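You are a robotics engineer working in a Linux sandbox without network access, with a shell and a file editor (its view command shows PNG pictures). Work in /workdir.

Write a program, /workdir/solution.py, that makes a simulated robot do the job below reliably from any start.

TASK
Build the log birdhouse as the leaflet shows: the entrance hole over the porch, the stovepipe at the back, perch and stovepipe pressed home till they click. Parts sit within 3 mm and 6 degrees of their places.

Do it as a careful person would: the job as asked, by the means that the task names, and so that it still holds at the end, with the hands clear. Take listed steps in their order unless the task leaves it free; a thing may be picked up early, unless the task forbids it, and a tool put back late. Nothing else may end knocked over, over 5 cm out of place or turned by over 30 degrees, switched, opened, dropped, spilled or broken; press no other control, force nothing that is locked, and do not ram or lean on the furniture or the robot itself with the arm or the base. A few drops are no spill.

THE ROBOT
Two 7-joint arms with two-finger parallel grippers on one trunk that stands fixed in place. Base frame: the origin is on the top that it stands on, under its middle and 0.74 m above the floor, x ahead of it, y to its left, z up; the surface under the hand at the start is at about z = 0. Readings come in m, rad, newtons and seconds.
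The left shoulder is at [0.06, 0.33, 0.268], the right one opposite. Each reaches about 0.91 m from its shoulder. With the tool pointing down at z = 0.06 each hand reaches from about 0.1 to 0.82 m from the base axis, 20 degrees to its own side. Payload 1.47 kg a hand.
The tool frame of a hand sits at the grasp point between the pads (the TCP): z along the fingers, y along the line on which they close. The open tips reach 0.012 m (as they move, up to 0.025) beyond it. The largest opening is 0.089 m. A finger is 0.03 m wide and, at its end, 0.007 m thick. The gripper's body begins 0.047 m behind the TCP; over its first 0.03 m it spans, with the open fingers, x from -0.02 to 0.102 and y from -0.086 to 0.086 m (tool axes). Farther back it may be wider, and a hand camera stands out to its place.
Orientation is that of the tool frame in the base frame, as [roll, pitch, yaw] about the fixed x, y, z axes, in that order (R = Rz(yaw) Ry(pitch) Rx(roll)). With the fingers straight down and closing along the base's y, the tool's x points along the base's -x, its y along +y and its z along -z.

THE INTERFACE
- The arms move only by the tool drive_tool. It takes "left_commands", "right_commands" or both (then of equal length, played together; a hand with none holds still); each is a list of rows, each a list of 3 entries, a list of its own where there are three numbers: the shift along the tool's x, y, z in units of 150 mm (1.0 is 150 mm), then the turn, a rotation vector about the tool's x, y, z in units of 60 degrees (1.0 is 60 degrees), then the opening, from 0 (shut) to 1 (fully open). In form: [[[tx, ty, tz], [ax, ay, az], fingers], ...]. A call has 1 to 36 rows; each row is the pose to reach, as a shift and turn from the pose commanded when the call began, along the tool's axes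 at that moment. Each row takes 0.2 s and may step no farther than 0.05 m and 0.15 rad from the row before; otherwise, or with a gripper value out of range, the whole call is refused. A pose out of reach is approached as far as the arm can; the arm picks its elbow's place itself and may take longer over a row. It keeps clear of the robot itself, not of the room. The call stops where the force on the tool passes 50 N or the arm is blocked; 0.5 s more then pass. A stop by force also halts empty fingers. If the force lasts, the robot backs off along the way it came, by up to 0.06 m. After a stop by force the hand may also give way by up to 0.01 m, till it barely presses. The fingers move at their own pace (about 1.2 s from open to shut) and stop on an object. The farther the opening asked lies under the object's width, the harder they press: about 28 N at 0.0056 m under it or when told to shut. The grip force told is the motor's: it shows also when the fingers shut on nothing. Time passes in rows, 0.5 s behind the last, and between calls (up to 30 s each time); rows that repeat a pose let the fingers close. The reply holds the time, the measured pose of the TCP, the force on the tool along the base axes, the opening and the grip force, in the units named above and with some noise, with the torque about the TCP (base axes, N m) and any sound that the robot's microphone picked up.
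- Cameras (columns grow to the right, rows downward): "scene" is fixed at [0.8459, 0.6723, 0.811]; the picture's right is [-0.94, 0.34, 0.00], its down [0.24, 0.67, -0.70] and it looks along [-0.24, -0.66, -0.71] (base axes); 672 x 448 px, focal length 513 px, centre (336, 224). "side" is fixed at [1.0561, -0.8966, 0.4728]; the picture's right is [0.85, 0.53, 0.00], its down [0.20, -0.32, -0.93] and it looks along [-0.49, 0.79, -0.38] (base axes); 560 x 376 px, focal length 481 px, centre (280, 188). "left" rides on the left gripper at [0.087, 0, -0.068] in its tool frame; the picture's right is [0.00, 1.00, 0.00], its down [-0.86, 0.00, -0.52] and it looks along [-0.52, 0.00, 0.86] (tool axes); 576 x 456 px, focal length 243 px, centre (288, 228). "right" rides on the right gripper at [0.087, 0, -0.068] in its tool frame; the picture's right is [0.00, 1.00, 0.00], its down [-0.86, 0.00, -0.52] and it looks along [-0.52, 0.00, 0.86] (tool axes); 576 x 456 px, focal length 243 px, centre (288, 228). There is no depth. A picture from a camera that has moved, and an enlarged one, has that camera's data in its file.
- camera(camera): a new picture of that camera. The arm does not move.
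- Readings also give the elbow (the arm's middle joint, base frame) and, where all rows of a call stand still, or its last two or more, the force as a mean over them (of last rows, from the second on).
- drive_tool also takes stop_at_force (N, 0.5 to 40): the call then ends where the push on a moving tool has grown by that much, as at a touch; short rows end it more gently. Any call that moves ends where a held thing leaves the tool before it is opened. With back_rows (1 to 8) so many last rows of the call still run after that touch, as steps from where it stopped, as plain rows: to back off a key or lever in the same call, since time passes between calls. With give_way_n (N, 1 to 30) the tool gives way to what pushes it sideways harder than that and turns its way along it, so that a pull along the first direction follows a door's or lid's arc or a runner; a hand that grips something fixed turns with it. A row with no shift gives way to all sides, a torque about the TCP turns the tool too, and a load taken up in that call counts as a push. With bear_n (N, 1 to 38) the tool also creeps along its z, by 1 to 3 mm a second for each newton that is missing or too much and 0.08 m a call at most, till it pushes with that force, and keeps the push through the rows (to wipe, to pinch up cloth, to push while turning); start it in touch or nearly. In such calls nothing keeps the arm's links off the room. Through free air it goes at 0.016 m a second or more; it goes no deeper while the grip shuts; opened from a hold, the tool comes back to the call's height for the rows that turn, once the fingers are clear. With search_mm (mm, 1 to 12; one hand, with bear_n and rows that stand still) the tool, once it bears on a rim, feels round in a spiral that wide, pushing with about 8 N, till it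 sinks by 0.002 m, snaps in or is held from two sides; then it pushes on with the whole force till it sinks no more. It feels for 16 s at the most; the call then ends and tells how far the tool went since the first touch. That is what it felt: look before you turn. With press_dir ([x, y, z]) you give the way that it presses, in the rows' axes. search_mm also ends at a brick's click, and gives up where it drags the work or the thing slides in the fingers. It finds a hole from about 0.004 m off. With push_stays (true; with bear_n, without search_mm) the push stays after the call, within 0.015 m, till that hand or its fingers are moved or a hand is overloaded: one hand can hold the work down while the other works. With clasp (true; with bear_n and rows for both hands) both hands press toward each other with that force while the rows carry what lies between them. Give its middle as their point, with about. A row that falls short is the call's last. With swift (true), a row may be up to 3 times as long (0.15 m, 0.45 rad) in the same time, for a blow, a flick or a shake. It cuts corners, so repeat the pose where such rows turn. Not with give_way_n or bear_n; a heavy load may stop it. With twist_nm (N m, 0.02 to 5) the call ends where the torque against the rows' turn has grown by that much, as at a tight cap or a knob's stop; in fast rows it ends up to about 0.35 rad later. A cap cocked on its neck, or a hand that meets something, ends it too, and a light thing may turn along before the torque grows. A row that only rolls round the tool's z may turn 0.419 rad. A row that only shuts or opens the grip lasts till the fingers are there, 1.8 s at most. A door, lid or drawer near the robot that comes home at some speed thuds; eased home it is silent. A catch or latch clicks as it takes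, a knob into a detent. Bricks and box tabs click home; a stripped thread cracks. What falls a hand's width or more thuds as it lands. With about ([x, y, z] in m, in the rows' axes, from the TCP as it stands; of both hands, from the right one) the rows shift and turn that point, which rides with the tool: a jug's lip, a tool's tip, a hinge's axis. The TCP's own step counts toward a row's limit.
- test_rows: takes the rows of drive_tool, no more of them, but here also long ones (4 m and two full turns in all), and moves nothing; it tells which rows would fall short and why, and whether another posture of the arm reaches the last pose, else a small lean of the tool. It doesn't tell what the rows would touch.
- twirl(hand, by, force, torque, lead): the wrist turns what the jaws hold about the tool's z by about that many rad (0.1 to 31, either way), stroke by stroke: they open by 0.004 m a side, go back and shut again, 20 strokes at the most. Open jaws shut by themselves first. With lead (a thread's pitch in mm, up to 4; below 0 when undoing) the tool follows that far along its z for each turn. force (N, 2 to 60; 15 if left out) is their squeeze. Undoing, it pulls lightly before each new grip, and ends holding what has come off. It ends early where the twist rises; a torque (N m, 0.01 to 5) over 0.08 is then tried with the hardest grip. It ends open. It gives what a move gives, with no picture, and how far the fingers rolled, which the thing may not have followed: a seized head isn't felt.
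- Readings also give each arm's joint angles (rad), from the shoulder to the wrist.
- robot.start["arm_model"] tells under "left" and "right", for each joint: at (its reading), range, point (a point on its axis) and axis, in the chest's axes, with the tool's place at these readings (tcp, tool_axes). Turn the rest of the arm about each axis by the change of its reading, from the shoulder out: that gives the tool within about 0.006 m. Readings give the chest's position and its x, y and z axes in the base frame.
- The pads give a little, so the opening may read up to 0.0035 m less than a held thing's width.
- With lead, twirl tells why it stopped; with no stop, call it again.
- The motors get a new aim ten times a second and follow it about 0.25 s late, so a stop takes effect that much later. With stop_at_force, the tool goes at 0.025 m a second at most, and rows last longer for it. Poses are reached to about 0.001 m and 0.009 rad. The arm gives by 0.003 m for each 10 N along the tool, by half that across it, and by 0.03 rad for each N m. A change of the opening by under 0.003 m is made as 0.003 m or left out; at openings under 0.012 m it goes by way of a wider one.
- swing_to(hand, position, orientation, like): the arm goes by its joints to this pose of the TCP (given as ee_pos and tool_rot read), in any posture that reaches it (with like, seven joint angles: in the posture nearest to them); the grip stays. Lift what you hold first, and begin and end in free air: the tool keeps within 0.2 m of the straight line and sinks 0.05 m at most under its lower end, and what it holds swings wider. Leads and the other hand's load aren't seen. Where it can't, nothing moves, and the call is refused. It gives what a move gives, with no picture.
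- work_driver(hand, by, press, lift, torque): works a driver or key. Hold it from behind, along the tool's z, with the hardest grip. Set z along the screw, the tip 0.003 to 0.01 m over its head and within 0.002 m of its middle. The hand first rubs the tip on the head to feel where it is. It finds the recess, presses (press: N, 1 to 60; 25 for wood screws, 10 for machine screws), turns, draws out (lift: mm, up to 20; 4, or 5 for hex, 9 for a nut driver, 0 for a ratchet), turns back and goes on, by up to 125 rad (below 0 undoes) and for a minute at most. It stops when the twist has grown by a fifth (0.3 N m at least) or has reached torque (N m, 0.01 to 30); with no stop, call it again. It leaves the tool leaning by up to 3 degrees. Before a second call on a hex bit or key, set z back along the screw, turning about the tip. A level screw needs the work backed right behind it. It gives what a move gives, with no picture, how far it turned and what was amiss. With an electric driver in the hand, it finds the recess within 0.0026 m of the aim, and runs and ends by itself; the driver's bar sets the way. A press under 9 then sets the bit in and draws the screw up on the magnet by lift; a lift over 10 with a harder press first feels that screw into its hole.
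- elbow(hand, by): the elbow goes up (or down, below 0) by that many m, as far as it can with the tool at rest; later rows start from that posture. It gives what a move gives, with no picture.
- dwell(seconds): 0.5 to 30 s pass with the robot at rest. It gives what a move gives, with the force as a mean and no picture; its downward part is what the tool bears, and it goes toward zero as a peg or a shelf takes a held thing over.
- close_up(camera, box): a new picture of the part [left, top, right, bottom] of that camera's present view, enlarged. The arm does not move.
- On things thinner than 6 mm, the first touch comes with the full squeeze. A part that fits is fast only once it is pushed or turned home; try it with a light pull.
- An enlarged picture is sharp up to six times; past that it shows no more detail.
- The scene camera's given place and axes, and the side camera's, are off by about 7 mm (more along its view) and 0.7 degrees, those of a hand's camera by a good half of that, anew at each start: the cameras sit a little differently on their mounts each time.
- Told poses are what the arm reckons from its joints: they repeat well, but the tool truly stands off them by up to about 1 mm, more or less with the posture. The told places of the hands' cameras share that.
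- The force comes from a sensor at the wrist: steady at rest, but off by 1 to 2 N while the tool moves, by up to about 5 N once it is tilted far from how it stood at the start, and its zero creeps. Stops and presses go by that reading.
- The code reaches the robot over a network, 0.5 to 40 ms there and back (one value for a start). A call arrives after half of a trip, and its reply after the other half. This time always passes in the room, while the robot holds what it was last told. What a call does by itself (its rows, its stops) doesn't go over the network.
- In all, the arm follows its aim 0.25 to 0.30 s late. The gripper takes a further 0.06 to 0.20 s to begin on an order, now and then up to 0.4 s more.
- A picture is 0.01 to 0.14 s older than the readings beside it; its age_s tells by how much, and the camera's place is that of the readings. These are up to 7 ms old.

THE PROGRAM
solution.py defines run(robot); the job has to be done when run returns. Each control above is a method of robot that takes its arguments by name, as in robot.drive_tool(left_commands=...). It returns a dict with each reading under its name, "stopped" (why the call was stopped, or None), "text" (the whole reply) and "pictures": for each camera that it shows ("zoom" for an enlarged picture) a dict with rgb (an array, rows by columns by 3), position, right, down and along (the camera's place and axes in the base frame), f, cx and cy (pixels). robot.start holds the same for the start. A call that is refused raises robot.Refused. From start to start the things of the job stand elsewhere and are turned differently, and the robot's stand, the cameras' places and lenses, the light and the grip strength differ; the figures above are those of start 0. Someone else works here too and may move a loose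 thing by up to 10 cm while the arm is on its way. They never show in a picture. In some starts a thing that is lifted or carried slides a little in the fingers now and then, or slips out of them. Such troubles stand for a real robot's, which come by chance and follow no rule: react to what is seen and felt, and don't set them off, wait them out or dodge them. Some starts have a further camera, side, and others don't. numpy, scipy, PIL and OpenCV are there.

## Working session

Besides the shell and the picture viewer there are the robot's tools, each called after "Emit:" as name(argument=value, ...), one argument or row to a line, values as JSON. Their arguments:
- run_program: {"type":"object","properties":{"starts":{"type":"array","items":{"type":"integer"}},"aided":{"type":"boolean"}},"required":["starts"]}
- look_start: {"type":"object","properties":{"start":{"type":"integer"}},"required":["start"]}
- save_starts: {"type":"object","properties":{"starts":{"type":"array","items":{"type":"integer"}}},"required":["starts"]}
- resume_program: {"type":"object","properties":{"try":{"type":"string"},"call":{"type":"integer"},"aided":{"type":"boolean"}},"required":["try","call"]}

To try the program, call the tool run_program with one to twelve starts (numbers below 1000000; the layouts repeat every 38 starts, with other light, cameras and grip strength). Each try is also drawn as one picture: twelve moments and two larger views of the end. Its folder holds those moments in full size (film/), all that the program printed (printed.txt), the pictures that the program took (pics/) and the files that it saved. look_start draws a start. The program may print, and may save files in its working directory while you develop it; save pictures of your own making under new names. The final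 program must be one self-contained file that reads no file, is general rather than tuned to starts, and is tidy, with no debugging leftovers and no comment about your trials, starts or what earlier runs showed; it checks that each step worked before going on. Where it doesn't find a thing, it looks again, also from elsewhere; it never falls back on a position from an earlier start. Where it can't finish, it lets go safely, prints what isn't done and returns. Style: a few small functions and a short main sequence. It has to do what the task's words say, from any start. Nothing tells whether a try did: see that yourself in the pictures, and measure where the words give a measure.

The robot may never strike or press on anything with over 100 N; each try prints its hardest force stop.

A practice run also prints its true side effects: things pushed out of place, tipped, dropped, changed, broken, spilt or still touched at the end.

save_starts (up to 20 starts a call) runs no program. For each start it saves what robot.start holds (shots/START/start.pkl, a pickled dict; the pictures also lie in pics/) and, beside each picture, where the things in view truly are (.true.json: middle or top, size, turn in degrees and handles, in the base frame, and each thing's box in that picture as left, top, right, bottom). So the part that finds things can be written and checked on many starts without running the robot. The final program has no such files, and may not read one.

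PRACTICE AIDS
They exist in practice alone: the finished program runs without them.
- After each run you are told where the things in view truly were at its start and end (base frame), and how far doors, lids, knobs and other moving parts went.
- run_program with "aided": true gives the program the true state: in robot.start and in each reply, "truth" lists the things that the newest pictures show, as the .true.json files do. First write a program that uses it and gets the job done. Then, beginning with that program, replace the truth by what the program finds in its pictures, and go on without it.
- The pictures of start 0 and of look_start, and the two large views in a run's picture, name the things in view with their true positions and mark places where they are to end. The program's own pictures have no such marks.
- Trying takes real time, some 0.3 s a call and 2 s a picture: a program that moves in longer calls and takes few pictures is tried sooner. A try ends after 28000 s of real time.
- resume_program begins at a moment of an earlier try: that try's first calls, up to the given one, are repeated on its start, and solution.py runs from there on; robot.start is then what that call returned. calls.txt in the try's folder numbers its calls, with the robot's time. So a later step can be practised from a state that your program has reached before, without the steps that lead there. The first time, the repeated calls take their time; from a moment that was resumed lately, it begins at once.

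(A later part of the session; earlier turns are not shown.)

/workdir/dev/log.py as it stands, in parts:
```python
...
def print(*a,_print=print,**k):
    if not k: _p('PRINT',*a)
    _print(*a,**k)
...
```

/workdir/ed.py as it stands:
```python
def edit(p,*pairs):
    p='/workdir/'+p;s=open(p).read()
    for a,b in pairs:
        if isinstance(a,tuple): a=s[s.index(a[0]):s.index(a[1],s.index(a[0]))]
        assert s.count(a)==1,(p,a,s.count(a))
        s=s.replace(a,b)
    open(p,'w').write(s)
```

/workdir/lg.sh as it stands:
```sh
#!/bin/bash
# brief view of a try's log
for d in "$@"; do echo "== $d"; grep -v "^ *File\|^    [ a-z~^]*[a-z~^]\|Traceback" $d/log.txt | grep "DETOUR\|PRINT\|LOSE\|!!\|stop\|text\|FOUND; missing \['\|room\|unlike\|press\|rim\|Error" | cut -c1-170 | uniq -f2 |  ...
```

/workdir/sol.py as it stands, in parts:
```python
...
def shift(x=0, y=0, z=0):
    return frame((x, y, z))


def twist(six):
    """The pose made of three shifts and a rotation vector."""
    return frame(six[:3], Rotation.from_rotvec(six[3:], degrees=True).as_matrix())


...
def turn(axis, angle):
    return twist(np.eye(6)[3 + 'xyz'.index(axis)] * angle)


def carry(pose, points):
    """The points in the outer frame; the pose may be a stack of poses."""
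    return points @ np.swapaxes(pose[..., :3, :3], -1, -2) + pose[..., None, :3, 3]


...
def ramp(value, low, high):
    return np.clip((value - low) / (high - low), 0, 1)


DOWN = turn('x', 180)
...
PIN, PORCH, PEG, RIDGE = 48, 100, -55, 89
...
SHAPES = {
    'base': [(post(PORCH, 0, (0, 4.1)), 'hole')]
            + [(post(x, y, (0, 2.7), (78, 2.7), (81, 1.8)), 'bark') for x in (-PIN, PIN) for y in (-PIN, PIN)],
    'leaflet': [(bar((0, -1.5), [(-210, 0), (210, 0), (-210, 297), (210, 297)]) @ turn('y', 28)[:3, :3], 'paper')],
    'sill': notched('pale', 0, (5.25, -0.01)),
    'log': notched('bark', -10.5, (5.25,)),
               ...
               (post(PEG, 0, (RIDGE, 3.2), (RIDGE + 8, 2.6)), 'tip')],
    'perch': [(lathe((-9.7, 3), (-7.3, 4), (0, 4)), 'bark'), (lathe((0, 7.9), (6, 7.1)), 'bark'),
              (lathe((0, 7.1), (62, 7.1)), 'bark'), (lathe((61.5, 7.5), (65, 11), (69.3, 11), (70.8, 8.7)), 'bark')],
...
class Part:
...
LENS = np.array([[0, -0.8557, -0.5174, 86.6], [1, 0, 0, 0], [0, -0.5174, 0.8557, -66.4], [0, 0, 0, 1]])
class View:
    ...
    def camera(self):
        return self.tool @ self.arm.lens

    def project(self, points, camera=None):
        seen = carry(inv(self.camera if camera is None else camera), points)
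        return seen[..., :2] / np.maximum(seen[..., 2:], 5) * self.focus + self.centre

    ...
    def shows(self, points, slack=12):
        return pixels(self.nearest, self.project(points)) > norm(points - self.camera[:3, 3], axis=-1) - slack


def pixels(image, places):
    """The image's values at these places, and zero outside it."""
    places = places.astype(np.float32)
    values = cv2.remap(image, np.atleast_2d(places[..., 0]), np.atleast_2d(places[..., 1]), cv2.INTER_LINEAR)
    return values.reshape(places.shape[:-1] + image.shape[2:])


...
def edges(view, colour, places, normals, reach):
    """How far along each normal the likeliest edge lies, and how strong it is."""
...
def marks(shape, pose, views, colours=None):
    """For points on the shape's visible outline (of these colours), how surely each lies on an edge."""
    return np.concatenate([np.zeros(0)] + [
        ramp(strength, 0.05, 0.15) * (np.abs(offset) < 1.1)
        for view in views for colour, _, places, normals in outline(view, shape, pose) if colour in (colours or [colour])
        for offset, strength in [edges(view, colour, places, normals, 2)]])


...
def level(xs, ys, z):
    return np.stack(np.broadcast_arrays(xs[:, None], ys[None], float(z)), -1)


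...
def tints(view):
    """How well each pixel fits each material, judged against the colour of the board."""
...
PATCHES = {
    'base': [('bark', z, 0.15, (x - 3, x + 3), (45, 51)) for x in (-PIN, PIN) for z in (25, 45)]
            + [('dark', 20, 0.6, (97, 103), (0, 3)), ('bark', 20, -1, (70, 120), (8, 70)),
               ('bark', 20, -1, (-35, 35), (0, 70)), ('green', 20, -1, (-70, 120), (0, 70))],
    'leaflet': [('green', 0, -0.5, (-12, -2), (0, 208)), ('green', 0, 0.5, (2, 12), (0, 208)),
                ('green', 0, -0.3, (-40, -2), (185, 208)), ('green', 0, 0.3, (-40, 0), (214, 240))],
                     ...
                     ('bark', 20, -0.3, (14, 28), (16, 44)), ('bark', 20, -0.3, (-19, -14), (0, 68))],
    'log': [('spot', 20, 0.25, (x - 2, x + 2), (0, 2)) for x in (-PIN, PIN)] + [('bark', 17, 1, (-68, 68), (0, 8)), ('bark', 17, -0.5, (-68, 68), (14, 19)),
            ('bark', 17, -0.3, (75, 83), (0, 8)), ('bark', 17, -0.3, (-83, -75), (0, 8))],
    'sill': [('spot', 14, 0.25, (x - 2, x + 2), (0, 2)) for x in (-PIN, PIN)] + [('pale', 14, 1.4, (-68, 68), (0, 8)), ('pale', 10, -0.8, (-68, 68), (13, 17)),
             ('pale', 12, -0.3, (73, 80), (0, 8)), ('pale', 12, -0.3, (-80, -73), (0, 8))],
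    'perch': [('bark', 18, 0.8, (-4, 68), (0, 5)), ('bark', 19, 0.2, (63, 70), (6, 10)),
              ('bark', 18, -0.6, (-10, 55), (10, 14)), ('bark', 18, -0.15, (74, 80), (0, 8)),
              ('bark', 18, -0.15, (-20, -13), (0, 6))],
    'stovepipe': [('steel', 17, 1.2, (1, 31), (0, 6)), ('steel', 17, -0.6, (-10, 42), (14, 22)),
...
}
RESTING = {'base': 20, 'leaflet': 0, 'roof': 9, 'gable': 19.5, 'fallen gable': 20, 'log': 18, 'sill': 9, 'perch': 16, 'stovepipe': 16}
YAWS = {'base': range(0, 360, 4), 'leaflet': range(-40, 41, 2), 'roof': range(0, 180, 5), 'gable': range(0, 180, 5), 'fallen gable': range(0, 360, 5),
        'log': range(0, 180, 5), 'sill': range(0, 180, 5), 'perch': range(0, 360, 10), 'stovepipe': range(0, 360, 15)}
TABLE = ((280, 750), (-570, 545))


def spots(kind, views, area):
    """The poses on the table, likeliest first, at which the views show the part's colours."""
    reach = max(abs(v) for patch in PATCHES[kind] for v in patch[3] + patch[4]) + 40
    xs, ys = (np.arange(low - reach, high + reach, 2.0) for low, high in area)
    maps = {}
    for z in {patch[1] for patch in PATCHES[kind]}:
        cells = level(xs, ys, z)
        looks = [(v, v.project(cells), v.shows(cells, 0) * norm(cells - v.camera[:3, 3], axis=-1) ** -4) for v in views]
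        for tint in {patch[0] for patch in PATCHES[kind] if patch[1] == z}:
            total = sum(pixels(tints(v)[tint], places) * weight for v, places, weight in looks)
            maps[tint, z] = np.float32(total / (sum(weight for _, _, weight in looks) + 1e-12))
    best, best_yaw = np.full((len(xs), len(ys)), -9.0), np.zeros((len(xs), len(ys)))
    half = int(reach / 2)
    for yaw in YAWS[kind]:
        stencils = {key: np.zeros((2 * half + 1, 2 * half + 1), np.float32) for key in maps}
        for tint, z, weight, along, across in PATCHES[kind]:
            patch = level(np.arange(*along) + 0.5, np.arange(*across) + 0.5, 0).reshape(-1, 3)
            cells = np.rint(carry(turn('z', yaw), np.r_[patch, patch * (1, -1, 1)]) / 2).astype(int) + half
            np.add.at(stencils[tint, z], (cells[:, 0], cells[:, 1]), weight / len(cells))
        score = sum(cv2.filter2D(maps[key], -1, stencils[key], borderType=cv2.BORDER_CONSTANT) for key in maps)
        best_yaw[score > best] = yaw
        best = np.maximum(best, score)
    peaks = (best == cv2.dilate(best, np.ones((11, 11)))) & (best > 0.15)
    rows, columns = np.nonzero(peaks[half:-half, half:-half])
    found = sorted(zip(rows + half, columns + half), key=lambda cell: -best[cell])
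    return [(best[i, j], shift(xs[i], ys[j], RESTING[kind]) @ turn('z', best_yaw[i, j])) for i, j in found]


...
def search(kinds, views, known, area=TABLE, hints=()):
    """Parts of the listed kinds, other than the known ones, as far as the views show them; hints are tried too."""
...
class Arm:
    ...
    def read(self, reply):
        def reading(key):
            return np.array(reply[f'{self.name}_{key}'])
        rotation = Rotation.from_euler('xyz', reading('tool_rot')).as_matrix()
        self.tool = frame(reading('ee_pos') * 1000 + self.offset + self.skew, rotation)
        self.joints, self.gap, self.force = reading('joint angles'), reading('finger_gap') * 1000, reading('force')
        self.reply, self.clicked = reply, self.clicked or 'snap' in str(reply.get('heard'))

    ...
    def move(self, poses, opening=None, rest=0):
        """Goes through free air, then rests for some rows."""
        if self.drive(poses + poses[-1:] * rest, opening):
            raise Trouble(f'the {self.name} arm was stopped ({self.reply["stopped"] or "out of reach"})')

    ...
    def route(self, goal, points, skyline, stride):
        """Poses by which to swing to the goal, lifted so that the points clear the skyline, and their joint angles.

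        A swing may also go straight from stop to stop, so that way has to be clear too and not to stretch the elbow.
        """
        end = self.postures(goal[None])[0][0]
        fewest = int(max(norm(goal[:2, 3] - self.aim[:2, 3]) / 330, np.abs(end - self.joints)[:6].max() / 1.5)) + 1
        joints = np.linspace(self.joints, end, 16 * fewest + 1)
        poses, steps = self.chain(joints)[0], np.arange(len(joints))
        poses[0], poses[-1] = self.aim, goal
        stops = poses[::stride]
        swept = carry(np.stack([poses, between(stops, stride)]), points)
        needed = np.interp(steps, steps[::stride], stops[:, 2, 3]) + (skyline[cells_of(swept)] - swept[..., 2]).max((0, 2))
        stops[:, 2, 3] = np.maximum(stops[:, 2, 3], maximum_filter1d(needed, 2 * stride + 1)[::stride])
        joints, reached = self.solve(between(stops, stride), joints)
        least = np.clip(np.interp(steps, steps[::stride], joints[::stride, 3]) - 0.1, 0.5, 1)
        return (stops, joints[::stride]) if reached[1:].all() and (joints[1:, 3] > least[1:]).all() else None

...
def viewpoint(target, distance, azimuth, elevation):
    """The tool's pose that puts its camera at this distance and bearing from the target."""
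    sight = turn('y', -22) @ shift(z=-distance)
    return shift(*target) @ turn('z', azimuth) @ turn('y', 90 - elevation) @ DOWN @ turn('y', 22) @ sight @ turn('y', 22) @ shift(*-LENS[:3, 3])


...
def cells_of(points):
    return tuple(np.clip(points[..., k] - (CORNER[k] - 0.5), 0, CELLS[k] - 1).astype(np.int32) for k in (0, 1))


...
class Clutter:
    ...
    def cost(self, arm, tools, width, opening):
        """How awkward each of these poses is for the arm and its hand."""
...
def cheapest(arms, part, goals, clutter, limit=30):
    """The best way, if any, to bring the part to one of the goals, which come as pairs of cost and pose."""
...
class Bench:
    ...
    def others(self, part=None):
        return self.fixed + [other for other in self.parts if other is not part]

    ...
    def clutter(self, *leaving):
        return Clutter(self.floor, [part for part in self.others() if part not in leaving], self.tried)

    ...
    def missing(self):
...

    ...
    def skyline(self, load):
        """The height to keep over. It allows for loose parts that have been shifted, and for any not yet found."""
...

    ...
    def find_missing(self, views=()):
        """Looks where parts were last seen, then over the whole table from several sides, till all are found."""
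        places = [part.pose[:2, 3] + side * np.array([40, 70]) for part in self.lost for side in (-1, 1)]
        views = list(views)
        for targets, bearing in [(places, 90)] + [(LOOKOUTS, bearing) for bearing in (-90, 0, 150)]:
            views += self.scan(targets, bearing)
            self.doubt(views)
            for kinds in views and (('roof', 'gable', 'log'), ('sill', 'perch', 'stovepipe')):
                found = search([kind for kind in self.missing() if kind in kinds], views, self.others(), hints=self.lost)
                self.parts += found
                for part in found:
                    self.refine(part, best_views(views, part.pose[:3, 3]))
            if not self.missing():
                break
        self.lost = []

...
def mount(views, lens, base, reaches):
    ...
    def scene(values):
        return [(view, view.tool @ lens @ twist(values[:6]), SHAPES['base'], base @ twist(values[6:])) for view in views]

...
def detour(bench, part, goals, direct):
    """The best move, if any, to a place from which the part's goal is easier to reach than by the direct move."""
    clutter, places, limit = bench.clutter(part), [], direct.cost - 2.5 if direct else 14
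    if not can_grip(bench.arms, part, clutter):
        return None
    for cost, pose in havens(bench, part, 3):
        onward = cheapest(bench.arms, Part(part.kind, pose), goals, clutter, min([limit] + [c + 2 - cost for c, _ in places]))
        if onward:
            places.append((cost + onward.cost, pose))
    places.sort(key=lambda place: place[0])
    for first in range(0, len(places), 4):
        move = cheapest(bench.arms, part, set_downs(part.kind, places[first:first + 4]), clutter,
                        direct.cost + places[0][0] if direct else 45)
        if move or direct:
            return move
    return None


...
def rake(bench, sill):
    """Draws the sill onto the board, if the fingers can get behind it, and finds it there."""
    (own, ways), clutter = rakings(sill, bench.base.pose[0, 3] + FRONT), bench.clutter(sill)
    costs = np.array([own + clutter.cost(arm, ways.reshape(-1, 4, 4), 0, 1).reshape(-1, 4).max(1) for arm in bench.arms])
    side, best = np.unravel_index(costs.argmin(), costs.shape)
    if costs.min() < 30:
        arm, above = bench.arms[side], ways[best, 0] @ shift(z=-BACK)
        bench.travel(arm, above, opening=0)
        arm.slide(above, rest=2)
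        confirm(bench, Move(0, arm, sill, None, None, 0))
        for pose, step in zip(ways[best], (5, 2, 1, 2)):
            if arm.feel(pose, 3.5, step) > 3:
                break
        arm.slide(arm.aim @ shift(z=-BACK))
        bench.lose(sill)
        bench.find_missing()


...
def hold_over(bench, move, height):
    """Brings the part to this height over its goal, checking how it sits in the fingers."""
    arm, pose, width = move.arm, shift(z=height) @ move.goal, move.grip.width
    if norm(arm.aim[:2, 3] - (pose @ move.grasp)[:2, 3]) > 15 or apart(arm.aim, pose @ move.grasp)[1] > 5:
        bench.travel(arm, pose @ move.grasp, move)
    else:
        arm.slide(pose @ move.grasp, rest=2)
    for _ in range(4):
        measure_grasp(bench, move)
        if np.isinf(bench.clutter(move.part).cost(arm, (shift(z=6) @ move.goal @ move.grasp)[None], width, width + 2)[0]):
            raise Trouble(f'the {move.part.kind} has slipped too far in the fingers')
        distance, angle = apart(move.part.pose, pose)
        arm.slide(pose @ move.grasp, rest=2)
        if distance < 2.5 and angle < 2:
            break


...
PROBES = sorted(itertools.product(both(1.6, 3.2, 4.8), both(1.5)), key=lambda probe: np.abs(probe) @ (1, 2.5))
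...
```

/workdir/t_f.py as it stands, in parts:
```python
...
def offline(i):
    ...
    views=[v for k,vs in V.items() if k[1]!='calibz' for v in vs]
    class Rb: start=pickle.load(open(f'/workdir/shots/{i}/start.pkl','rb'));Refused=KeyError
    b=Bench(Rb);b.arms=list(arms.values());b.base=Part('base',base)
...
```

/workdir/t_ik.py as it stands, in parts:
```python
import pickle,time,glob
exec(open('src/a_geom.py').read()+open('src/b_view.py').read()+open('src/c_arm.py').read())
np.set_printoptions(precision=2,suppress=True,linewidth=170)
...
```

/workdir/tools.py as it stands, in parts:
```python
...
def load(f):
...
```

```bash
cd /workdir; cp -r src /tmp/src_042; cat > /tmp/e.py <<'E'
import sys;sys.path.insert(0,'/workdir')
from ed import edit
edit('src/b_view.py',
('''    return np.concatenate([np.zeros(0)] + [
        ramp(strength, 0.05, 0.15) * (np.abs(offset) < 1.1)
        for view in views for colour, _, places, normals in outline(view, shape, pose) if colour in (colours or [colour])
        for offset, strength in [edges(view, colour, places, normals, 2)]])
''','''    found = [np.zeros(0)]
    for view in views:
        for colour, _, places, normals in outline(view, shape, pose):
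            if colours is None or colour in colours:
                offset, strength = edges(view, colour, places, normals, 2)
                found.append(ramp(strength, 0.05, 0.15) * (np.abs(offset) < 1.1))
    return np.concatenate(found)
'''))
edit('src/b_zsearch.py',
(("    'log': [('spot'","    'perch': [("),'''    'log': [('spot', 20, 0.25, (x - 2, x + 2), (0, 2)) for x in (-PIN, PIN)]
           + [('bark', 17, 1, (-68, 68), (0, 8)), ('bark', 17, -0.5, (-68, 68), (14, 19)),
              ('bark', 17, -0.3, (75, 83), (0, 8)), ('bark', 17, -0.3, (-83, -75), (0, 8))],
    'sill': [('spot', 14, 0.25, (x - 2, x + 2), (0, 2)) for x in (-PIN, PIN)]
            + [('pale', 14, 1.4, (-68, 68), (0, 8)), ('pale', 10, -0.8, (-68, 68), (13, 17)),
               ('pale', 12, -0.3, (73, 80), (0, 8)), ('pale', 12, -0.3, (-80, -73), (0, 8))],
'''),
(("RESTING = {","TABLE = "),'''RESTING = {'base': 20, 'leaflet': 0, 'roof': 9, 'gable': 19.5, 'fallen gable': 20, 'log': 18, 'sill': 9, 'perch': 16,
           'stovepipe': 16}
YAWS = {'base': range(0, 360, 4), 'leaflet': range(-40, 41, 2), 'roof': range(0, 180, 5), 'gable': range(0, 180, 5),
        'fallen gable': range(0, 360, 5), 'log': range(0, 180, 5), 'sill': range(0, 180, 5),
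        'perch': range(0, 360, 10), 'stovepipe': range(0, 360, 15)}
'''),
(("def spots(","    peaks = (best"),'''def tint_maps(kind, views, xs, ys):
    """Plans of the table, merged from the views, for each material and height in the part's patches."""
    maps = {}
    for z in {patch[1] for patch in PATCHES[kind]}:
        cells = level(xs, ys, z)
        looks = [(v, v.project(cells), v.shows(cells, 0) * norm(cells - v.camera[:3, 3], axis=-1) ** -4) for v in views]
        for tint in {patch[0] for patch in PATCHES[kind] if patch[1] == z}:
            total = sum(pixels(tints(v)[tint], places) * weight for v, places, weight in looks)
            maps[tint, z] = np.float32(total / (sum(weight for _, _, weight in looks) + 1e-12))
    return maps


def likenesses(kind, maps, yaw, half):
    """For each cell of the plans, how well the part's patches fit there when it is turned so."""
    stencils = {key: np.zeros((2 * half + 1, 2 * half + 1), np.float32) for key in maps}
    for tint, z, weight, along, across in PATCHES[kind]:
        patch = level(np.arange(*along) + 0.5, np.arange(*across) + 0.5, 0).reshape(-1, 3)
        cells = np.rint(carry(turn('z', yaw), np.r_[patch, patch * (1, -1, 1)]) / 2).astype(int) + half
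        np.add.at(stencils[tint, z], (cells[:, 0], cells[:, 1]), weight / len(cells))
    return sum(cv2.filter2D(maps[key], -1, stencils[key], borderType=cv2.BORDER_CONSTANT) for key in maps)


def spots(kind, views, area):
    """The poses on the table, likeliest first, at which the views show the part's colours."""
    reach = max(abs(v) for patch in PATCHES[kind] for v in patch[3] + patch[4]) + 40
    xs, ys = (np.arange(low - reach, high + reach, 2.0) for low, high in area)
    maps, half = tint_maps(kind, views, xs, ys), reach // 2
    best, best_yaw = np.full((len(xs), len(ys)), -9.0), np.zeros((len(xs), len(ys)))
    for yaw in YAWS[kind]:
        score = likenesses(kind, maps, yaw, half)
        best_yaw[score > best] = yaw
        best = np.maximum(best, score)
'''))
edit('src/c_arm.py',
('''        needed = np.interp(steps, steps[::stride], stops[:, 2, 3]) + (skyline[cells_of(swept)] - swept[..., 2]).max((0, 2))
''','''        lacking = (skyline[cells_of(swept)] - swept[..., 2]).max((0, 2))
        needed = np.interp(steps, steps[::stride], stops[:, 2, 3]) + lacking
'''),
(("    sight = turn('y', -22)","shift(*-LENS[:3, 3])"),'''    sight = shift(*target) @ turn('z', azimuth) @ turn('y', 90 - elevation) @ DOWN
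    return sight @ shift(z=-distance) @ turn('y', 22) @ '''))
edit('src/e_bench.py',
('''                found = search([kind for kind in self.missing() if kind in kinds], views, self.others(), hints=self.lost)
''','''                wanted = [kind for kind in self.missing() if kind in kinds]
                found = search(wanted, views, self.others(), hints=self.lost)
'''),
("        return [(view, view.tool @ lens @ twist(values[:6]), SHAPES['base'], base @ twist(values[6:])) for view in views]",
 "        return [(v, v.tool @ lens @ twist(values[:6]), SHAPES['base'], base @ twist(values[6:])) for v in views]"))
edit('src/f_build.py',
('''        onward = cheapest(bench.arms, Part(part.kind, pose), goals, clutter, min([limit] + [c + 2 - cost for c, _ in places]))
''','''        bound = min([limit] + [total + 2 - cost for total, _ in places])
        onward = cheapest(bench.arms, Part(part.kind, pose), goals, clutter, bound)
'''),
('''    costs = np.array([own + clutter.cost(arm, ways.reshape(-1, 4, 4), 0, 1).reshape(-1, 4).max(1) for arm in bench.arms])
''','''    costs = own + [clutter.cost(arm, ways.reshape(-1, 4, 4), 0, 1).reshape(-1, 4).max(1) for arm in bench.arms]
'''),
('''        if np.isinf(bench.clutter(move.part).cost(arm, (shift(z=6) @ move.goal @ move.grasp)[None], width, width + 2)[0]):
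''','''        lowest = shift(z=6) @ move.goal @ move.grasp
        if np.isinf(bench.clutter(move.part).cost(arm, lowest[None], width, width + 2)[0]):
'''))
E
python3 - <<'E'
exec(open('/workdir/sol.py').read());import pickle;pickle.dump(viewpoint((1,2,3),200,30,60),open('/tmp/vp.pkl','wb'))
E
python3 /tmp/e.py; python3 build.py; awk 'length>120{print FILENAME":"FNR": "length}' src/*.py; python3 - <<'E'
exec(open('/workdir/sol.py').read());import pickle;print(np.abs(pickle.load(open('/tmp/vp.pkl','rb'))-viewpoint((1,2,3),200,30,60)).max());print(PROBES)
E
timeout 300 python3 t_f.py 3; python3 build.py log
```

```text
1.4210854715202004e-14
[(0, 0), (1.6, 0), (-1.6, 0), (3.2, 0), (-3.2, 0), (0, 1.5), (0, -1.5), (4.8, 0), (-4.8, 0), (1.6, 1.5), (1.6, -1.5), (-1.6, 1.5), (-1.6, -1.5), (3.2, 1.5), (3.2, -1.5), (-3.2, 1.5), (-3.2, -1.5), (4.8, 1.5), (4.8, -1.5), (-4.8, 1.5), (-4.8, -1.5)]
3 62s [] [('pe', 108, 175, 16, 42), ('st', 194, 353, 15, 167)] [0, 0, 0, 0, 0, 0, 0, 0, 0, -2, 0, 36, 0, 0]
```

Emit:
run_program(
  starts=[39,40,41,42,45,46,49,52],
  aided=false,
)

```text
start 39: the program ran to its end; ended at 912 s after 622 calls; force stops 0; side effects: none; picture: runs/043_start39/film.png
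truly, at the start (base frame, m): split sill log middle [0.704, 0.03, 0.014], turned 118.0 degrees; split sill log middle [0.634, -0.05, 0.014], turned 90.0 degrees; notched log middle [0.691, -0.232, 0.02], turned 73.0 degrees; notched log middle [0.7, -0.417, 0.02], turned -82.0 degrees; notched log middle [0.616, -0.25, 0.02], turned 90.0 degrees; notched log middle [0.616, -0.42, 0.02], turned 90.0 degrees; notched log middle [0.562, -0.25, 0.02], turned 90.0 degrees; notched log middle [0.562, -0.42, 0.02], turned 90.0 degrees; notched log middle [0.508, -0.25, 0.02], turned 90.0 degrees; notched log middle [0.508, -0.42, 0.02], turned 90.0 degrees; notched log middle [0.454, -0.25, 0.02], turned 90.0 degrees; notched log middle [0.454, -0.42, 0.02], turned 90.0 degrees; notched log middle [0.4, -0.25, 0.02], turned 90.0 degrees; notched log middle [0.366, -0.434, 0.02], turned -42.0 degrees; entrance gable middle [0.406, 0.117, 0.049], turned -22.0 degrees; plain gable middle [0.599, 0.331, 0.049], turned -125.0 degrees
truly, at the end (base frame, m): split sill log middle [0.466, -0.002, 0.026], turned -180.0 degrees; split sill log middle [0.466, -0.098, 0.026], turned 0.0 degrees; notched log middle [0.418, -0.05, 0.054], turned -90.0 degrees; notched log middle [0.466, -0.097, 0.086], turned 180.0 degrees; notched log middle [0.514, -0.05, 0.054], turned -90.0 degrees; notched log middle [0.466, -0.001, 0.086], turned -180.0 degrees; notched log middle [0.465, -0.098, 0.043], turned 0.0 degrees; notched log middle [0.514, -0.049, 0.075], turned -90.0 degrees; notched log middle [0.514, -0.05, 0.032], turned -90.0 degrees; notched log middle [0.466, -0.098, 0.065], turned -180.0 degrees; notched log middle [0.466, -0.002, 0.043], turned 0.0 degrees; notched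 log middle [0.465, -0.002, 0.065], turned -180.0 degrees; notched log middle [0.418, -0.05, 0.032], turned 89.0 degrees; notched log middle [0.418, -0.05, 0.075], turned 89.0 degrees; entrance gable middle [0.514, -0.05, 0.126], turned -90.0 degrees; plain gable middle [0.417, -0.049, 0.126], turned 90.0 degrees
END real 2076 leant 0

start 40: the program ran to its end; ended at 898 s after 628 calls; force stops 0; side effects: none; picture: runs/043_start40/film.png
truly, at the start (base frame, m): split sill log middle [0.686, -0.05, 0.014], turned 90.0 degrees; split sill log middle [0.634, -0.05, 0.014], turned 90.0 degrees; notched log middle [0.67, -0.25, 0.02], turned 90.0 degrees; notched log middle [0.708, -0.417, 0.019], turned -113.0 degrees; notched log middle [0.616, -0.25, 0.02], turned 90.0 degrees; notched log middle [0.616, -0.42, 0.02], turned 90.0 degrees; notched log middle [0.562, -0.25, 0.02], turned 90.0 degrees; notched log middle [0.562, -0.42, 0.02], turned 90.0 degrees; notched log middle [0.508, -0.25, 0.02], turned 90.0 degrees; notched log middle [0.51, -0.445, 0.02], turned -80.0 degrees; notched log middle [0.454, -0.25, 0.02], turned 90.0 degrees; notched log middle [0.451, -0.436, 0.02], turned 92.0 degrees; notched log middle [0.4, -0.25, 0.02], turned 90.0 degrees; notched log middle [0.382, -0.442, 0.02], turned -106.0 degrees; entrance gable middle [0.438, 0.071, 0.049], turned 14.0 degrees; plain gable middle [0.385, 0.168, 0.049], turned -17.0 degrees
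truly, at the end (base frame, m): split sill log middle [0.465, -0.098, 0.026], turned 0.0 degrees; split sill log middle [0.465, -0.002, 0.026], turned 0.0 degrees; notched log middle [0.417, -0.05, 0.054], turned -90.0 degrees; notched log middle [0.465, -0.098, 0.086], turned 0.0 degrees; notched log middle [0.513, -0.049, 0.054], turned -90.0 degrees; notched log middle [0.513, -0.051, 0.075], turned -90.0 degrees; notched log middle [0.465, -0.098, 0.043], turned 0.0 degrees; notched log middle [0.466, -0.002, 0.065], turned -180.0 degrees; notched log middle [0.513, -0.05, 0.032], turned -90.0 degrees; notched log middle [0.465, -0.001, 0.086], turned 0.0 degrees; notched log middle [0.465, -0.002, 0.043], turned 0.0 degrees; notched log middle [0.465, -0.098, 0.065], turned -180.0 degrees; notched log middle [0.417, -0.05, 0.032], turned 90.0 degrees; notched log middle [0.418, -0.05, 0.075], turned -90.0 degrees; entrance gable middle [0.513, -0.049, 0.126], turned -90.0 degrees; plain gable middle [0.417, -0.049, 0.126], turned -90.0 degrees
END real 1629 leant 0

start 41: the program ran to its end; ended at 977 s after 655 calls; force stops 0; side effects: none; picture: runs/043_start41/film.png
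truly, at the start (base frame, m): split sill log middle [0.686, 0.05, 0.014], turned 90.0 degrees; split sill log middle [0.634, 0.05, 0.014], turned 90.0 degrees; notched log middle [0.67, -0.15, 0.02], turned 90.0 degrees; notched log middle [0.725, -0.337, 0.011], turned 92.0 degrees; notched log middle [0.616, -0.15, 0.02], turned 90.0 degrees; notched log middle [0.616, -0.32, 0.02], turned 90.0 degrees; notched log middle [0.562, -0.15, 0.02], turned 90.0 degrees; notched log middle [0.523, -0.424, 0.011], turned 0.0 degrees; notched log middle [0.508, -0.15, 0.02], turned 90.0 degrees; notched log middle [0.508, -0.32, 0.02], turned 90.0 degrees; notched log middle [0.454, -0.15, 0.02], turned 90.0 degrees; notched log middle [0.454, -0.32, 0.02], turned 90.0 degrees; notched log middle [0.4, -0.15, 0.02], turned 90.0 degrees; notched log middle [0.4, -0.32, 0.02], turned 90.0 degrees; entrance gable middle [0.465, 0.185, 0.049], turned -180.0 degrees; plain gable middle [0.481, 0.311, 0.049], turned 11.0 degrees
truly, at the end (base frame, m): split sill log middle [0.466, 0.002, 0.026], turned 0.0 degrees; split sill log middle [0.466, 0.098, 0.026], turned 0.0 degrees; notched log middle [0.417, 0.05, 0.054], turned 90.0 degrees; notched log middle [0.465, 0.001, 0.086], turned 0.0 degrees; notched log middle [0.514, 0.05, 0.054], turned -90.0 degrees; notched log middle [0.514, 0.049, 0.075], turned -90.0 degrees; notched log middle [0.465, 0.002, 0.043], turned 0.0 degrees; notched log middle [0.465, 0.098, 0.086], turned 0.0 degrees; notched log middle [0.514, 0.049, 0.032], turned -90.0 degrees; notched log middle [0.465, 0.002, 0.065], turned -180.0 degrees; notched log middle [0.465, 0.098, 0.043], turned 0.0 degrees; notched log middle [0.465, 0.098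, 0.065], turned 180.0 degrees; notched log middle [0.417, 0.051, 0.032], turned 90.0 degrees; notched log middle [0.418, 0.05, 0.075], turned 90.0 degrees; entrance gable middle [0.514, 0.049, 0.126], turned 90.0 degrees; plain gable middle [0.417, 0.05, 0.126], turned -90.0 degrees
sill: the right arm was stopped (stopped in row 5 (right hand): the held thing left the tool; the commanded pose is now the measured one)
entrance gable: the left arm was stopped (stopped in row 3 (left hand): the held thing left the tool; the commanded pose is now the measured one)
END real 1807 leant 0

start 42: the program ran to its end; ended at 963 s after 678 calls; force stops 0; side effects: none; picture: runs/043_start42/film.png
truly, at the start (base frame, m): split sill log middle [0.708, -0.012, 0.014], turned -67.0 degrees; split sill log middle [0.634, -0.05, 0.014], turned 90.0 degrees; notched log middle [0.67, -0.25, 0.02], turned 90.0 degrees; notched log middle [0.743, -0.491, 0.011], turned -92.0 degrees; notched log middle [0.616, -0.25, 0.02], turned 90.0 degrees; notched log middle [0.616, -0.42, 0.02], turned 90.0 degrees; notched log middle [0.562, -0.25, 0.02], turned 90.0 degrees; notched log middle [0.562, -0.42, 0.02], turned 90.0 degrees; notched log middle [0.508, -0.25, 0.02], turned 90.0 degrees; notched log middle [0.508, -0.42, 0.02], turned 90.0 degrees; notched log middle [0.45, -0.228, 0.02], turned -100.0 degrees; notched log middle [0.454, -0.42, 0.02], turned 90.0 degrees; notched log middle [0.4, -0.25, 0.02], turned 90.0 degrees; notched log middle [0.4, -0.42, 0.02], turned 90.0 degrees; entrance gable middle [0.637, 0.303, 0.049], turned 89.0 degrees; plain gable middle [0.417, 0.169, 0.049], turned 140.0 degrees
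truly, at the end (base frame, m): split sill log middle [0.465, -0.002, 0.026], turned 0.0 degrees; split sill log middle [0.465, -0.098, 0.026], turned 0.0 degrees; notched log middle [0.417, -0.05, 0.054], turned -90.0 degrees; notched log middle [0.465, -0.097, 0.086], turned 0.0 degrees; notched log middle [0.513, -0.049, 0.054], turned -90.0 degrees; notched log middle [0.465, -0.002, 0.086], turned -180.0 degrees; notched log middle [0.465, -0.097, 0.043], turned 0.0 degrees; notched log middle [0.514, -0.05, 0.075], turned -90.0 degrees; notched log middle [0.465, -0.002, 0.043], turned 0.0 degrees; notched log middle [0.465, -0.097, 0.065], turned -180.0 degrees; notched log middle [0.514, -0.049, 0.032], turned 90.0 degrees; notched log middle [0.465, -0.002, 0.065], turned -180.0 degrees; notched log middle [0.417, -0.05, 0.032], turned 90.0 degrees; notched log middle [0.417, -0.05, 0.075], turned -90.0 degrees; entrance gable middle [0.514, -0.049, 0.126], turned -90.0 degrees; plain gable middle [0.417, -0.05, 0.126], turned 90.0 degrees
log: the log is not where it was
entrance gable: the left arm was stopped (stopped (left hand): the held thing left the tool; the commanded pose is now the measured one)
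END real 1762 leant 0

start 45: the program ran to its end; ended at 964 s after 645 calls; force stops 0; side effects: none; picture: runs/043_start45/film.png
truly, at the start (base frame, m): split sill log middle [0.676, 0.101, 0.014], turned -96.0 degrees; split sill log middle [0.634, 0.0, 0.014], turned 90.0 degrees; notched log middle [0.697, -0.159, 0.02], turned 75.0 degrees; notched log middle [0.67, -0.37, 0.02], turned 90.0 degrees; notched log middle [0.616, -0.2, 0.02], turned 90.0 degrees; notched log middle [0.616, -0.37, 0.02], turned 90.0 degrees; notched log middle [0.562, -0.2, 0.02], turned 90.0 degrees; notched log middle [0.562, -0.37, 0.02], turned 90.0 degrees; notched log middle [0.508, -0.2, 0.02], turned 90.0 degrees; notched log middle [0.508, -0.37, 0.02], turned 90.0 degrees; notched log middle [0.454, -0.2, 0.02], turned 90.0 degrees; notched log middle [0.454, -0.37, 0.02], turned 90.0 degrees; notched log middle [0.375, -0.174, 0.02], turned 69.0 degrees; notched log middle [0.4, -0.37, 0.02], turned 90.0 degrees; entrance gable middle [0.465, 0.135, 0.049], turned -180.0 degrees; plain gable middle [0.517, 0.249, 0.049], turned 6.0 degrees
truly, at the end (base frame, m): split sill log middle [0.465, 0.047, 0.026], turned 0.0 degrees; split sill log middle [0.465, -0.048, 0.026], turned 180.0 degrees; notched log middle [0.418, -0.001, 0.054], turned 90.0 degrees; notched log middle [0.465, -0.048, 0.086], turned 180.0 degrees; notched log middle [0.513, 0.0, 0.054], turned 90.0 degrees; notched log middle [0.465, 0.048, 0.086], turned 180.0 degrees; notched log middle [0.465, -0.049, 0.043], turned 0.0 degrees; notched log middle [0.514, -0.001, 0.075], turned -90.0 degrees; notched log middle [0.513, 0.0, 0.032], turned -90.0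 degrees; notched log middle [0.466, -0.048, 0.065], turned 180.0 degrees; notched log middle [0.465, 0.048, 0.043], turned 0.0 degrees; notched log middle [0.465, 0.048, 0.065], turned 180.0 degrees; notched log middle [0.417, 0.0, 0.032], turned 90.0 degrees; notched log middle [0.417, 0.0, 0.075], turned -90.0 degrees; entrance gable middle [0.513, 0.0, 0.126], turned 90.0 degrees; plain gable middle [0.418, 0.0, 0.126], turned -90.0 degrees
perch: the left arm was stopped (stopped in row 2 (left hand): the held thing left the tool; the commanded pose is now the measured one)
END real 1863 leant 0

start 46: the program ran to its end; ended at 1102 s after 708 calls; force stops 0; side effects: none; picture: runs/043_start46/film.png
truly, at the start (base frame, m): split sill log middle [0.691, 0.02, 0.014], turned 92.0 degrees; split sill log middle [0.634, 0.05, 0.014], turned 90.0 degrees; notched log middle [0.67, -0.15, 0.02], turned 90.0 degrees; notched log middle [0.67, -0.32, 0.02], turned 90.0 degrees; notched log middle [0.628, -0.16, 0.02], turned -93.0 degrees; notched log middle [0.616, -0.32, 0.02], turned 90.0 degrees; notched log middle [0.562, -0.15, 0.02], turned 90.0 degrees; notched log middle [0.562, -0.32, 0.02], turned 90.0 degrees; notched log middle [0.508, -0.15, 0.02], turned 90.0 degrees; notched log middle [0.508, -0.32, 0.02], turned 90.0 degrees; notched log middle [0.454, -0.15, 0.02], turned 90.0 degrees; notched log middle [0.454, -0.32, 0.02], turned 90.0 degrees; notched log middle [0.4, -0.15, 0.02], turned 90.0 degrees; notched log middle [0.39, -0.366, 0.02], turned 86.0 degrees; entrance gable middle [0.465, 0.185, 0.049], turned 180.0 degrees; plain gable middle [0.432, 0.26, 0.049], turned 6.0 degrees
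truly, at the end (base frame, m): split sill log middle [0.465, 0.097, 0.026], turned 0.0 degrees; split sill log middle [0.486, 0.172, 0.02], turned 3.0 degrees; notched log middle [0.67, -0.15, 0.02], turned 90.0 degrees; notched log middle [0.67, -0.32, 0.02], turned 90.0 degrees; notched log middle [0.628, -0.16, 0.02], turned -93.0 degrees; notched log middle [0.616, -0.32, 0.02], turned 90.0 degrees; notched log middle [0.562, -0.15, 0.02], turned 90.0 degrees; notched log middle [0.562, -0.32, 0.02], turned 90.0 degrees; notched log middle [0.508, -0.15, 0.02], turned 90.0 degrees; notched log middle [0.508, -0.32, 0.02], turned 90.0 degrees; notched log middle [0.454, -0.15, 0.02], turned 90.0 degrees; notched log middle [0.454, -0.32, 0.02], turned 90.0 degrees; notched log middle [0.4, -0.15, 0.02], turned 90.0 degrees; notched log middle [0.39, -0.366, 0.02], turned 86.0 degrees; entrance gable middle [0.465, 0.188, 0.049], turned -178.0 degrees; plain gable middle [0.432, 0.26, 0.049], turned 6.0 degrees
sill: the left arm was stopped (stopped (left hand): the held thing left the tool; the commanded pose is now the measured one)
sill: the part slipped out of the fingers
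sill: the sill was not found
sill: the sill was not found
sill: the sill was not found
sill: the sill was not found
sill: the sill was not found
Stopped: the sill could not be put in. Not put in: sill, sill, log, log, log, log, log, log, log, log, log, log, log, log, entrance gable, plain gable, roof, stovepipe.
END real 1352 leant 0

start 49: the program ran to its end; ended at 998 s after 656 calls; force stops 0; side effects: none; picture: runs/043_start49/film.png
truly, at the start (base frame, m): split sill log middle [0.698, -0.092, 0.014], turned 94.0 degrees; split sill log middle [0.634, -0.05, 0.014], turned 90.0 degrees; notched log middle [0.67, -0.25, 0.02], turned 90.0 degrees; notched log middle [0.67, -0.42, 0.02], turned 90.0 degrees; notched log middle [0.624, -0.243, 0.02], turned 95.0 degrees; notched log middle [0.616, -0.42, 0.02], turned 90.0 degrees; notched log middle [0.562, -0.25, 0.02], turned 90.0 degrees; notched log middle [0.562, -0.42, 0.02], turned 90.0 degrees; notched log middle [0.508, -0.25, 0.02], turned 90.0 degrees; notched log middle [0.508, -0.42, 0.02], turned 90.0 degrees; notched log middle [0.454, -0.25, 0.02], turned 90.0 degrees; notched log middle [0.454, -0.42, 0.02], turned 90.0 degrees; notched log middle [0.338, -0.136, 0.011], turned 92.0 degrees; notched log middle [0.4, -0.42, 0.02], turned 90.0 degrees; entrance gable middle [0.465, 0.085, 0.049], turned 180.0 degrees; plain gable middle [0.465, 0.145, 0.049], turned 180.0 degrees
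truly, at the end (base frame, m): split sill log middle [0.466, -0.004, 0.026], turned 0.0 degrees; split sill log middle [0.466, -0.099, 0.026], turned -180.0 degrees; notched log middle [0.418, -0.052, 0.054], turned -90.0 degrees; notched log middle [0.465, -0.099, 0.086], turned -179.0 degrees; notched log middle [0.514, -0.051, 0.054], turned -90.0 degrees; notched log middle [0.465, -0.004, 0.086], turned -180.0 degrees; notched log middle [0.466, -0.1, 0.043], turned 0.0 degrees; notched log middle [0.514, -0.052, 0.075], turned -90.0 degrees; notched log middle [0.466, -0.003, 0.043], turned 0.0 degrees; notched log middle [0.466, -0.099, 0.065], turned -180.0 degrees; notched log middle [0.418, -0.052, 0.032], turned 90.0 degrees; notched log middle [0.465, -0.004, 0.065], turned 180.0 degrees; notched log middle [0.514, -0.051, 0.032], turned 90.0 degrees; notched log middle [0.417, -0.051, 0.075], turned -90.0 degrees; entrance gable middle [0.513, -0.052, 0.126], turned 90.0 degrees; plain gable middle [0.418, -0.052, 0.126], turned 90.0 degrees
plain gable: the gable did not go all the way down
END real 2636 leant 0

start 52: the program ran to its end; ended at 944 s after 645 calls; force stops 0; side effects: none; picture: runs/043_start52/film.png
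truly, at the start (base frame, m): split sill log middle [0.686, -0.05, 0.014], turned 90.0 degrees; split sill log middle [0.624, -0.07, 0.014], turned 93.0 degrees; notched log middle [0.67, -0.25, 0.02], turned 90.0 degrees; notched log middle [0.672, -0.467, 0.02], turned -85.0 degrees; notched log middle [0.616, -0.25, 0.02], turned 90.0 degrees; notched log middle [0.616, -0.42, 0.02], turned 90.0 degrees; notched log middle [0.562, -0.25, 0.02], turned 90.0 degrees; notched log middle [0.562, -0.42, 0.02], turned 90.0 degrees; notched log middle [0.508, -0.25, 0.02], turned 90.0 degrees; notched log middle [0.508, -0.42, 0.02], turned 90.0 degrees; notched log middle [0.454, -0.25, 0.02], turned 90.0 degrees; notched log middle [0.454, -0.42, 0.02], turned 90.0 degrees; notched log middle [0.337, -0.281, 0.011], turned -86.0 degrees; notched log middle [0.4, -0.42, 0.02], turned 90.0 degrees; entrance gable middle [0.586, 0.144, 0.049], turned 102.0 degrees; plain gable middle [0.465, 0.145, 0.049], turned -180.0 degrees
truly, at the end (base frame, m): split sill log middle [0.466, -0.098, 0.026], turned 0.0 degrees; split sill log middle [0.466, -0.002, 0.026], turned 180.0 degrees; notched log middle [0.514, -0.05, 0.054], turned 90.0 degrees; notched log middle [0.465, -0.098, 0.086], turned 180.0 degrees; notched log middle [0.466, -0.097, 0.043], turned 179.0 degrees; notched log middle [0.465, -0.002, 0.086], turned 179.0 degrees; notched log middle [0.466, -0.002, 0.043], turned 0.0 degrees; notched log middle [0.514, -0.05, 0.075], turned -90.0 degrees; notched log middle [0.514, -0.051, 0.032], turned -91.0 degrees; notched log middle [0.466, -0.098, 0.065], turned 180.0 degrees; notched log middle [0.418, -0.049, 0.032], turned 89.0 degrees; notched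 log middle [0.466, -0.002, 0.065], turned -180.0 degrees; notched log middle [0.418, -0.05, 0.054], turned -90.0 degrees; notched log middle [0.418, -0.049, 0.075], turned -91.0 degrees; entrance gable middle [0.513, -0.05, 0.126], turned 90.0 degrees; plain gable middle [0.418, -0.05, 0.126], turned 90.0 degrees
sill: the sill sits oddly in the fingers
log: the log is not where it was
END real 1727 leant 0
```

```bash
cd /workdir; ls; wc -l src/*.py; N=40 ./lg.sh runs/043_start46
```

```text
build.py
cl.py
colstat.py
core0.py
crop.py
dev
dv.py
ed.py
kin.py
lg.sh
lib0.py
lib1.py
m3.py
m_base.py
m_grip.py
m_parts.py
m_parts2.py
montage.py
mount0.pkl
pics
runs
shapefit.py
shots
sol.py
solution.py
src
start0
t_b.py
t_b2.py
t_c.py
t_col.py
t_f.py
t_g.py
t_h.py
t_ik.py
t_ik2.py
t_k.py
t_l.py
t_p.py
t_q.py
t_s.py
t_v.py
tools.py
v
  196 src/a_geom.py
  191 src/b_view.py
  105 src/b_zsearch.py
   64 src/b_zzfind.py
  202 src/c_arm.py
  231 src/d_plan.py
  226 src/e_bench.py
  433 src/f_build.py
 1648 total
== runs/043_start46
 127  228s  press (10,) None [566.7  50.3 115.3] [-1.5  0.7 10.4]
 128  229s  press (15,) None [566.6  50.3 115.1] [-1.5  0.4 14.8]
 129  230s    !! heard snap
 129  230s  press (20,) None [565.9  50.1 113.9] [-1.2  0.3 18.6]
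 130  232s DETOUR sill left w22 cost 5.4 at [633.8  50.7   8.9] to [560. 340.   9.] tilt 0/0 G [35.   0.  26.9] open 32 real 514
 164  286s    !! heard thud
 164  286s    stop: ft hand): the held thing left the tool; the commanded pose is no
 164  286s PRINT sill: the left arm was stopped (stopped (left hand): the held thing left the tool; the commanded pose is now the measured one)
 164  286s LOSE sill [479.7 120.7 112.8]
 254  411s FOUND; missing ['sill'] []
 275  459s    stop: row 5 (right hand): the held thing left the tool; the commanded 
 275  459s PRINT sill: the part slipped out of the fingers
 275  459s LOSE sill [465.4  99.3  31.8]
 370  596s FOUND; missing ['sill', 'sill'] []
 370  596s PRINT sill: the sill was not found
 454  722s FOUND; missing ['sill', 'sill'] []
 454  722s PRINT sill: the sill was not found
 538  847s FOUND; missing ['sill', 'sill'] []
 538  847s PRINT sill: the sill was not found
 622  971s FOUND; missing ['sill', 'sill'] []
 622  971s PRINT sill: the sill was not found
 706 1091s FOUND; missing ['sill', 'sill'] []
 706 1091s PRINT sill: the sill was not found
 706 1091s PRINT Stopped: the sill could not be put in. Not put in: sill, sill, log, log, log, log, log, log, log, log, log, log, log, log, entrance gable, plain gable, r
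 708 1102s PRINT END real 1352 leant 0
```

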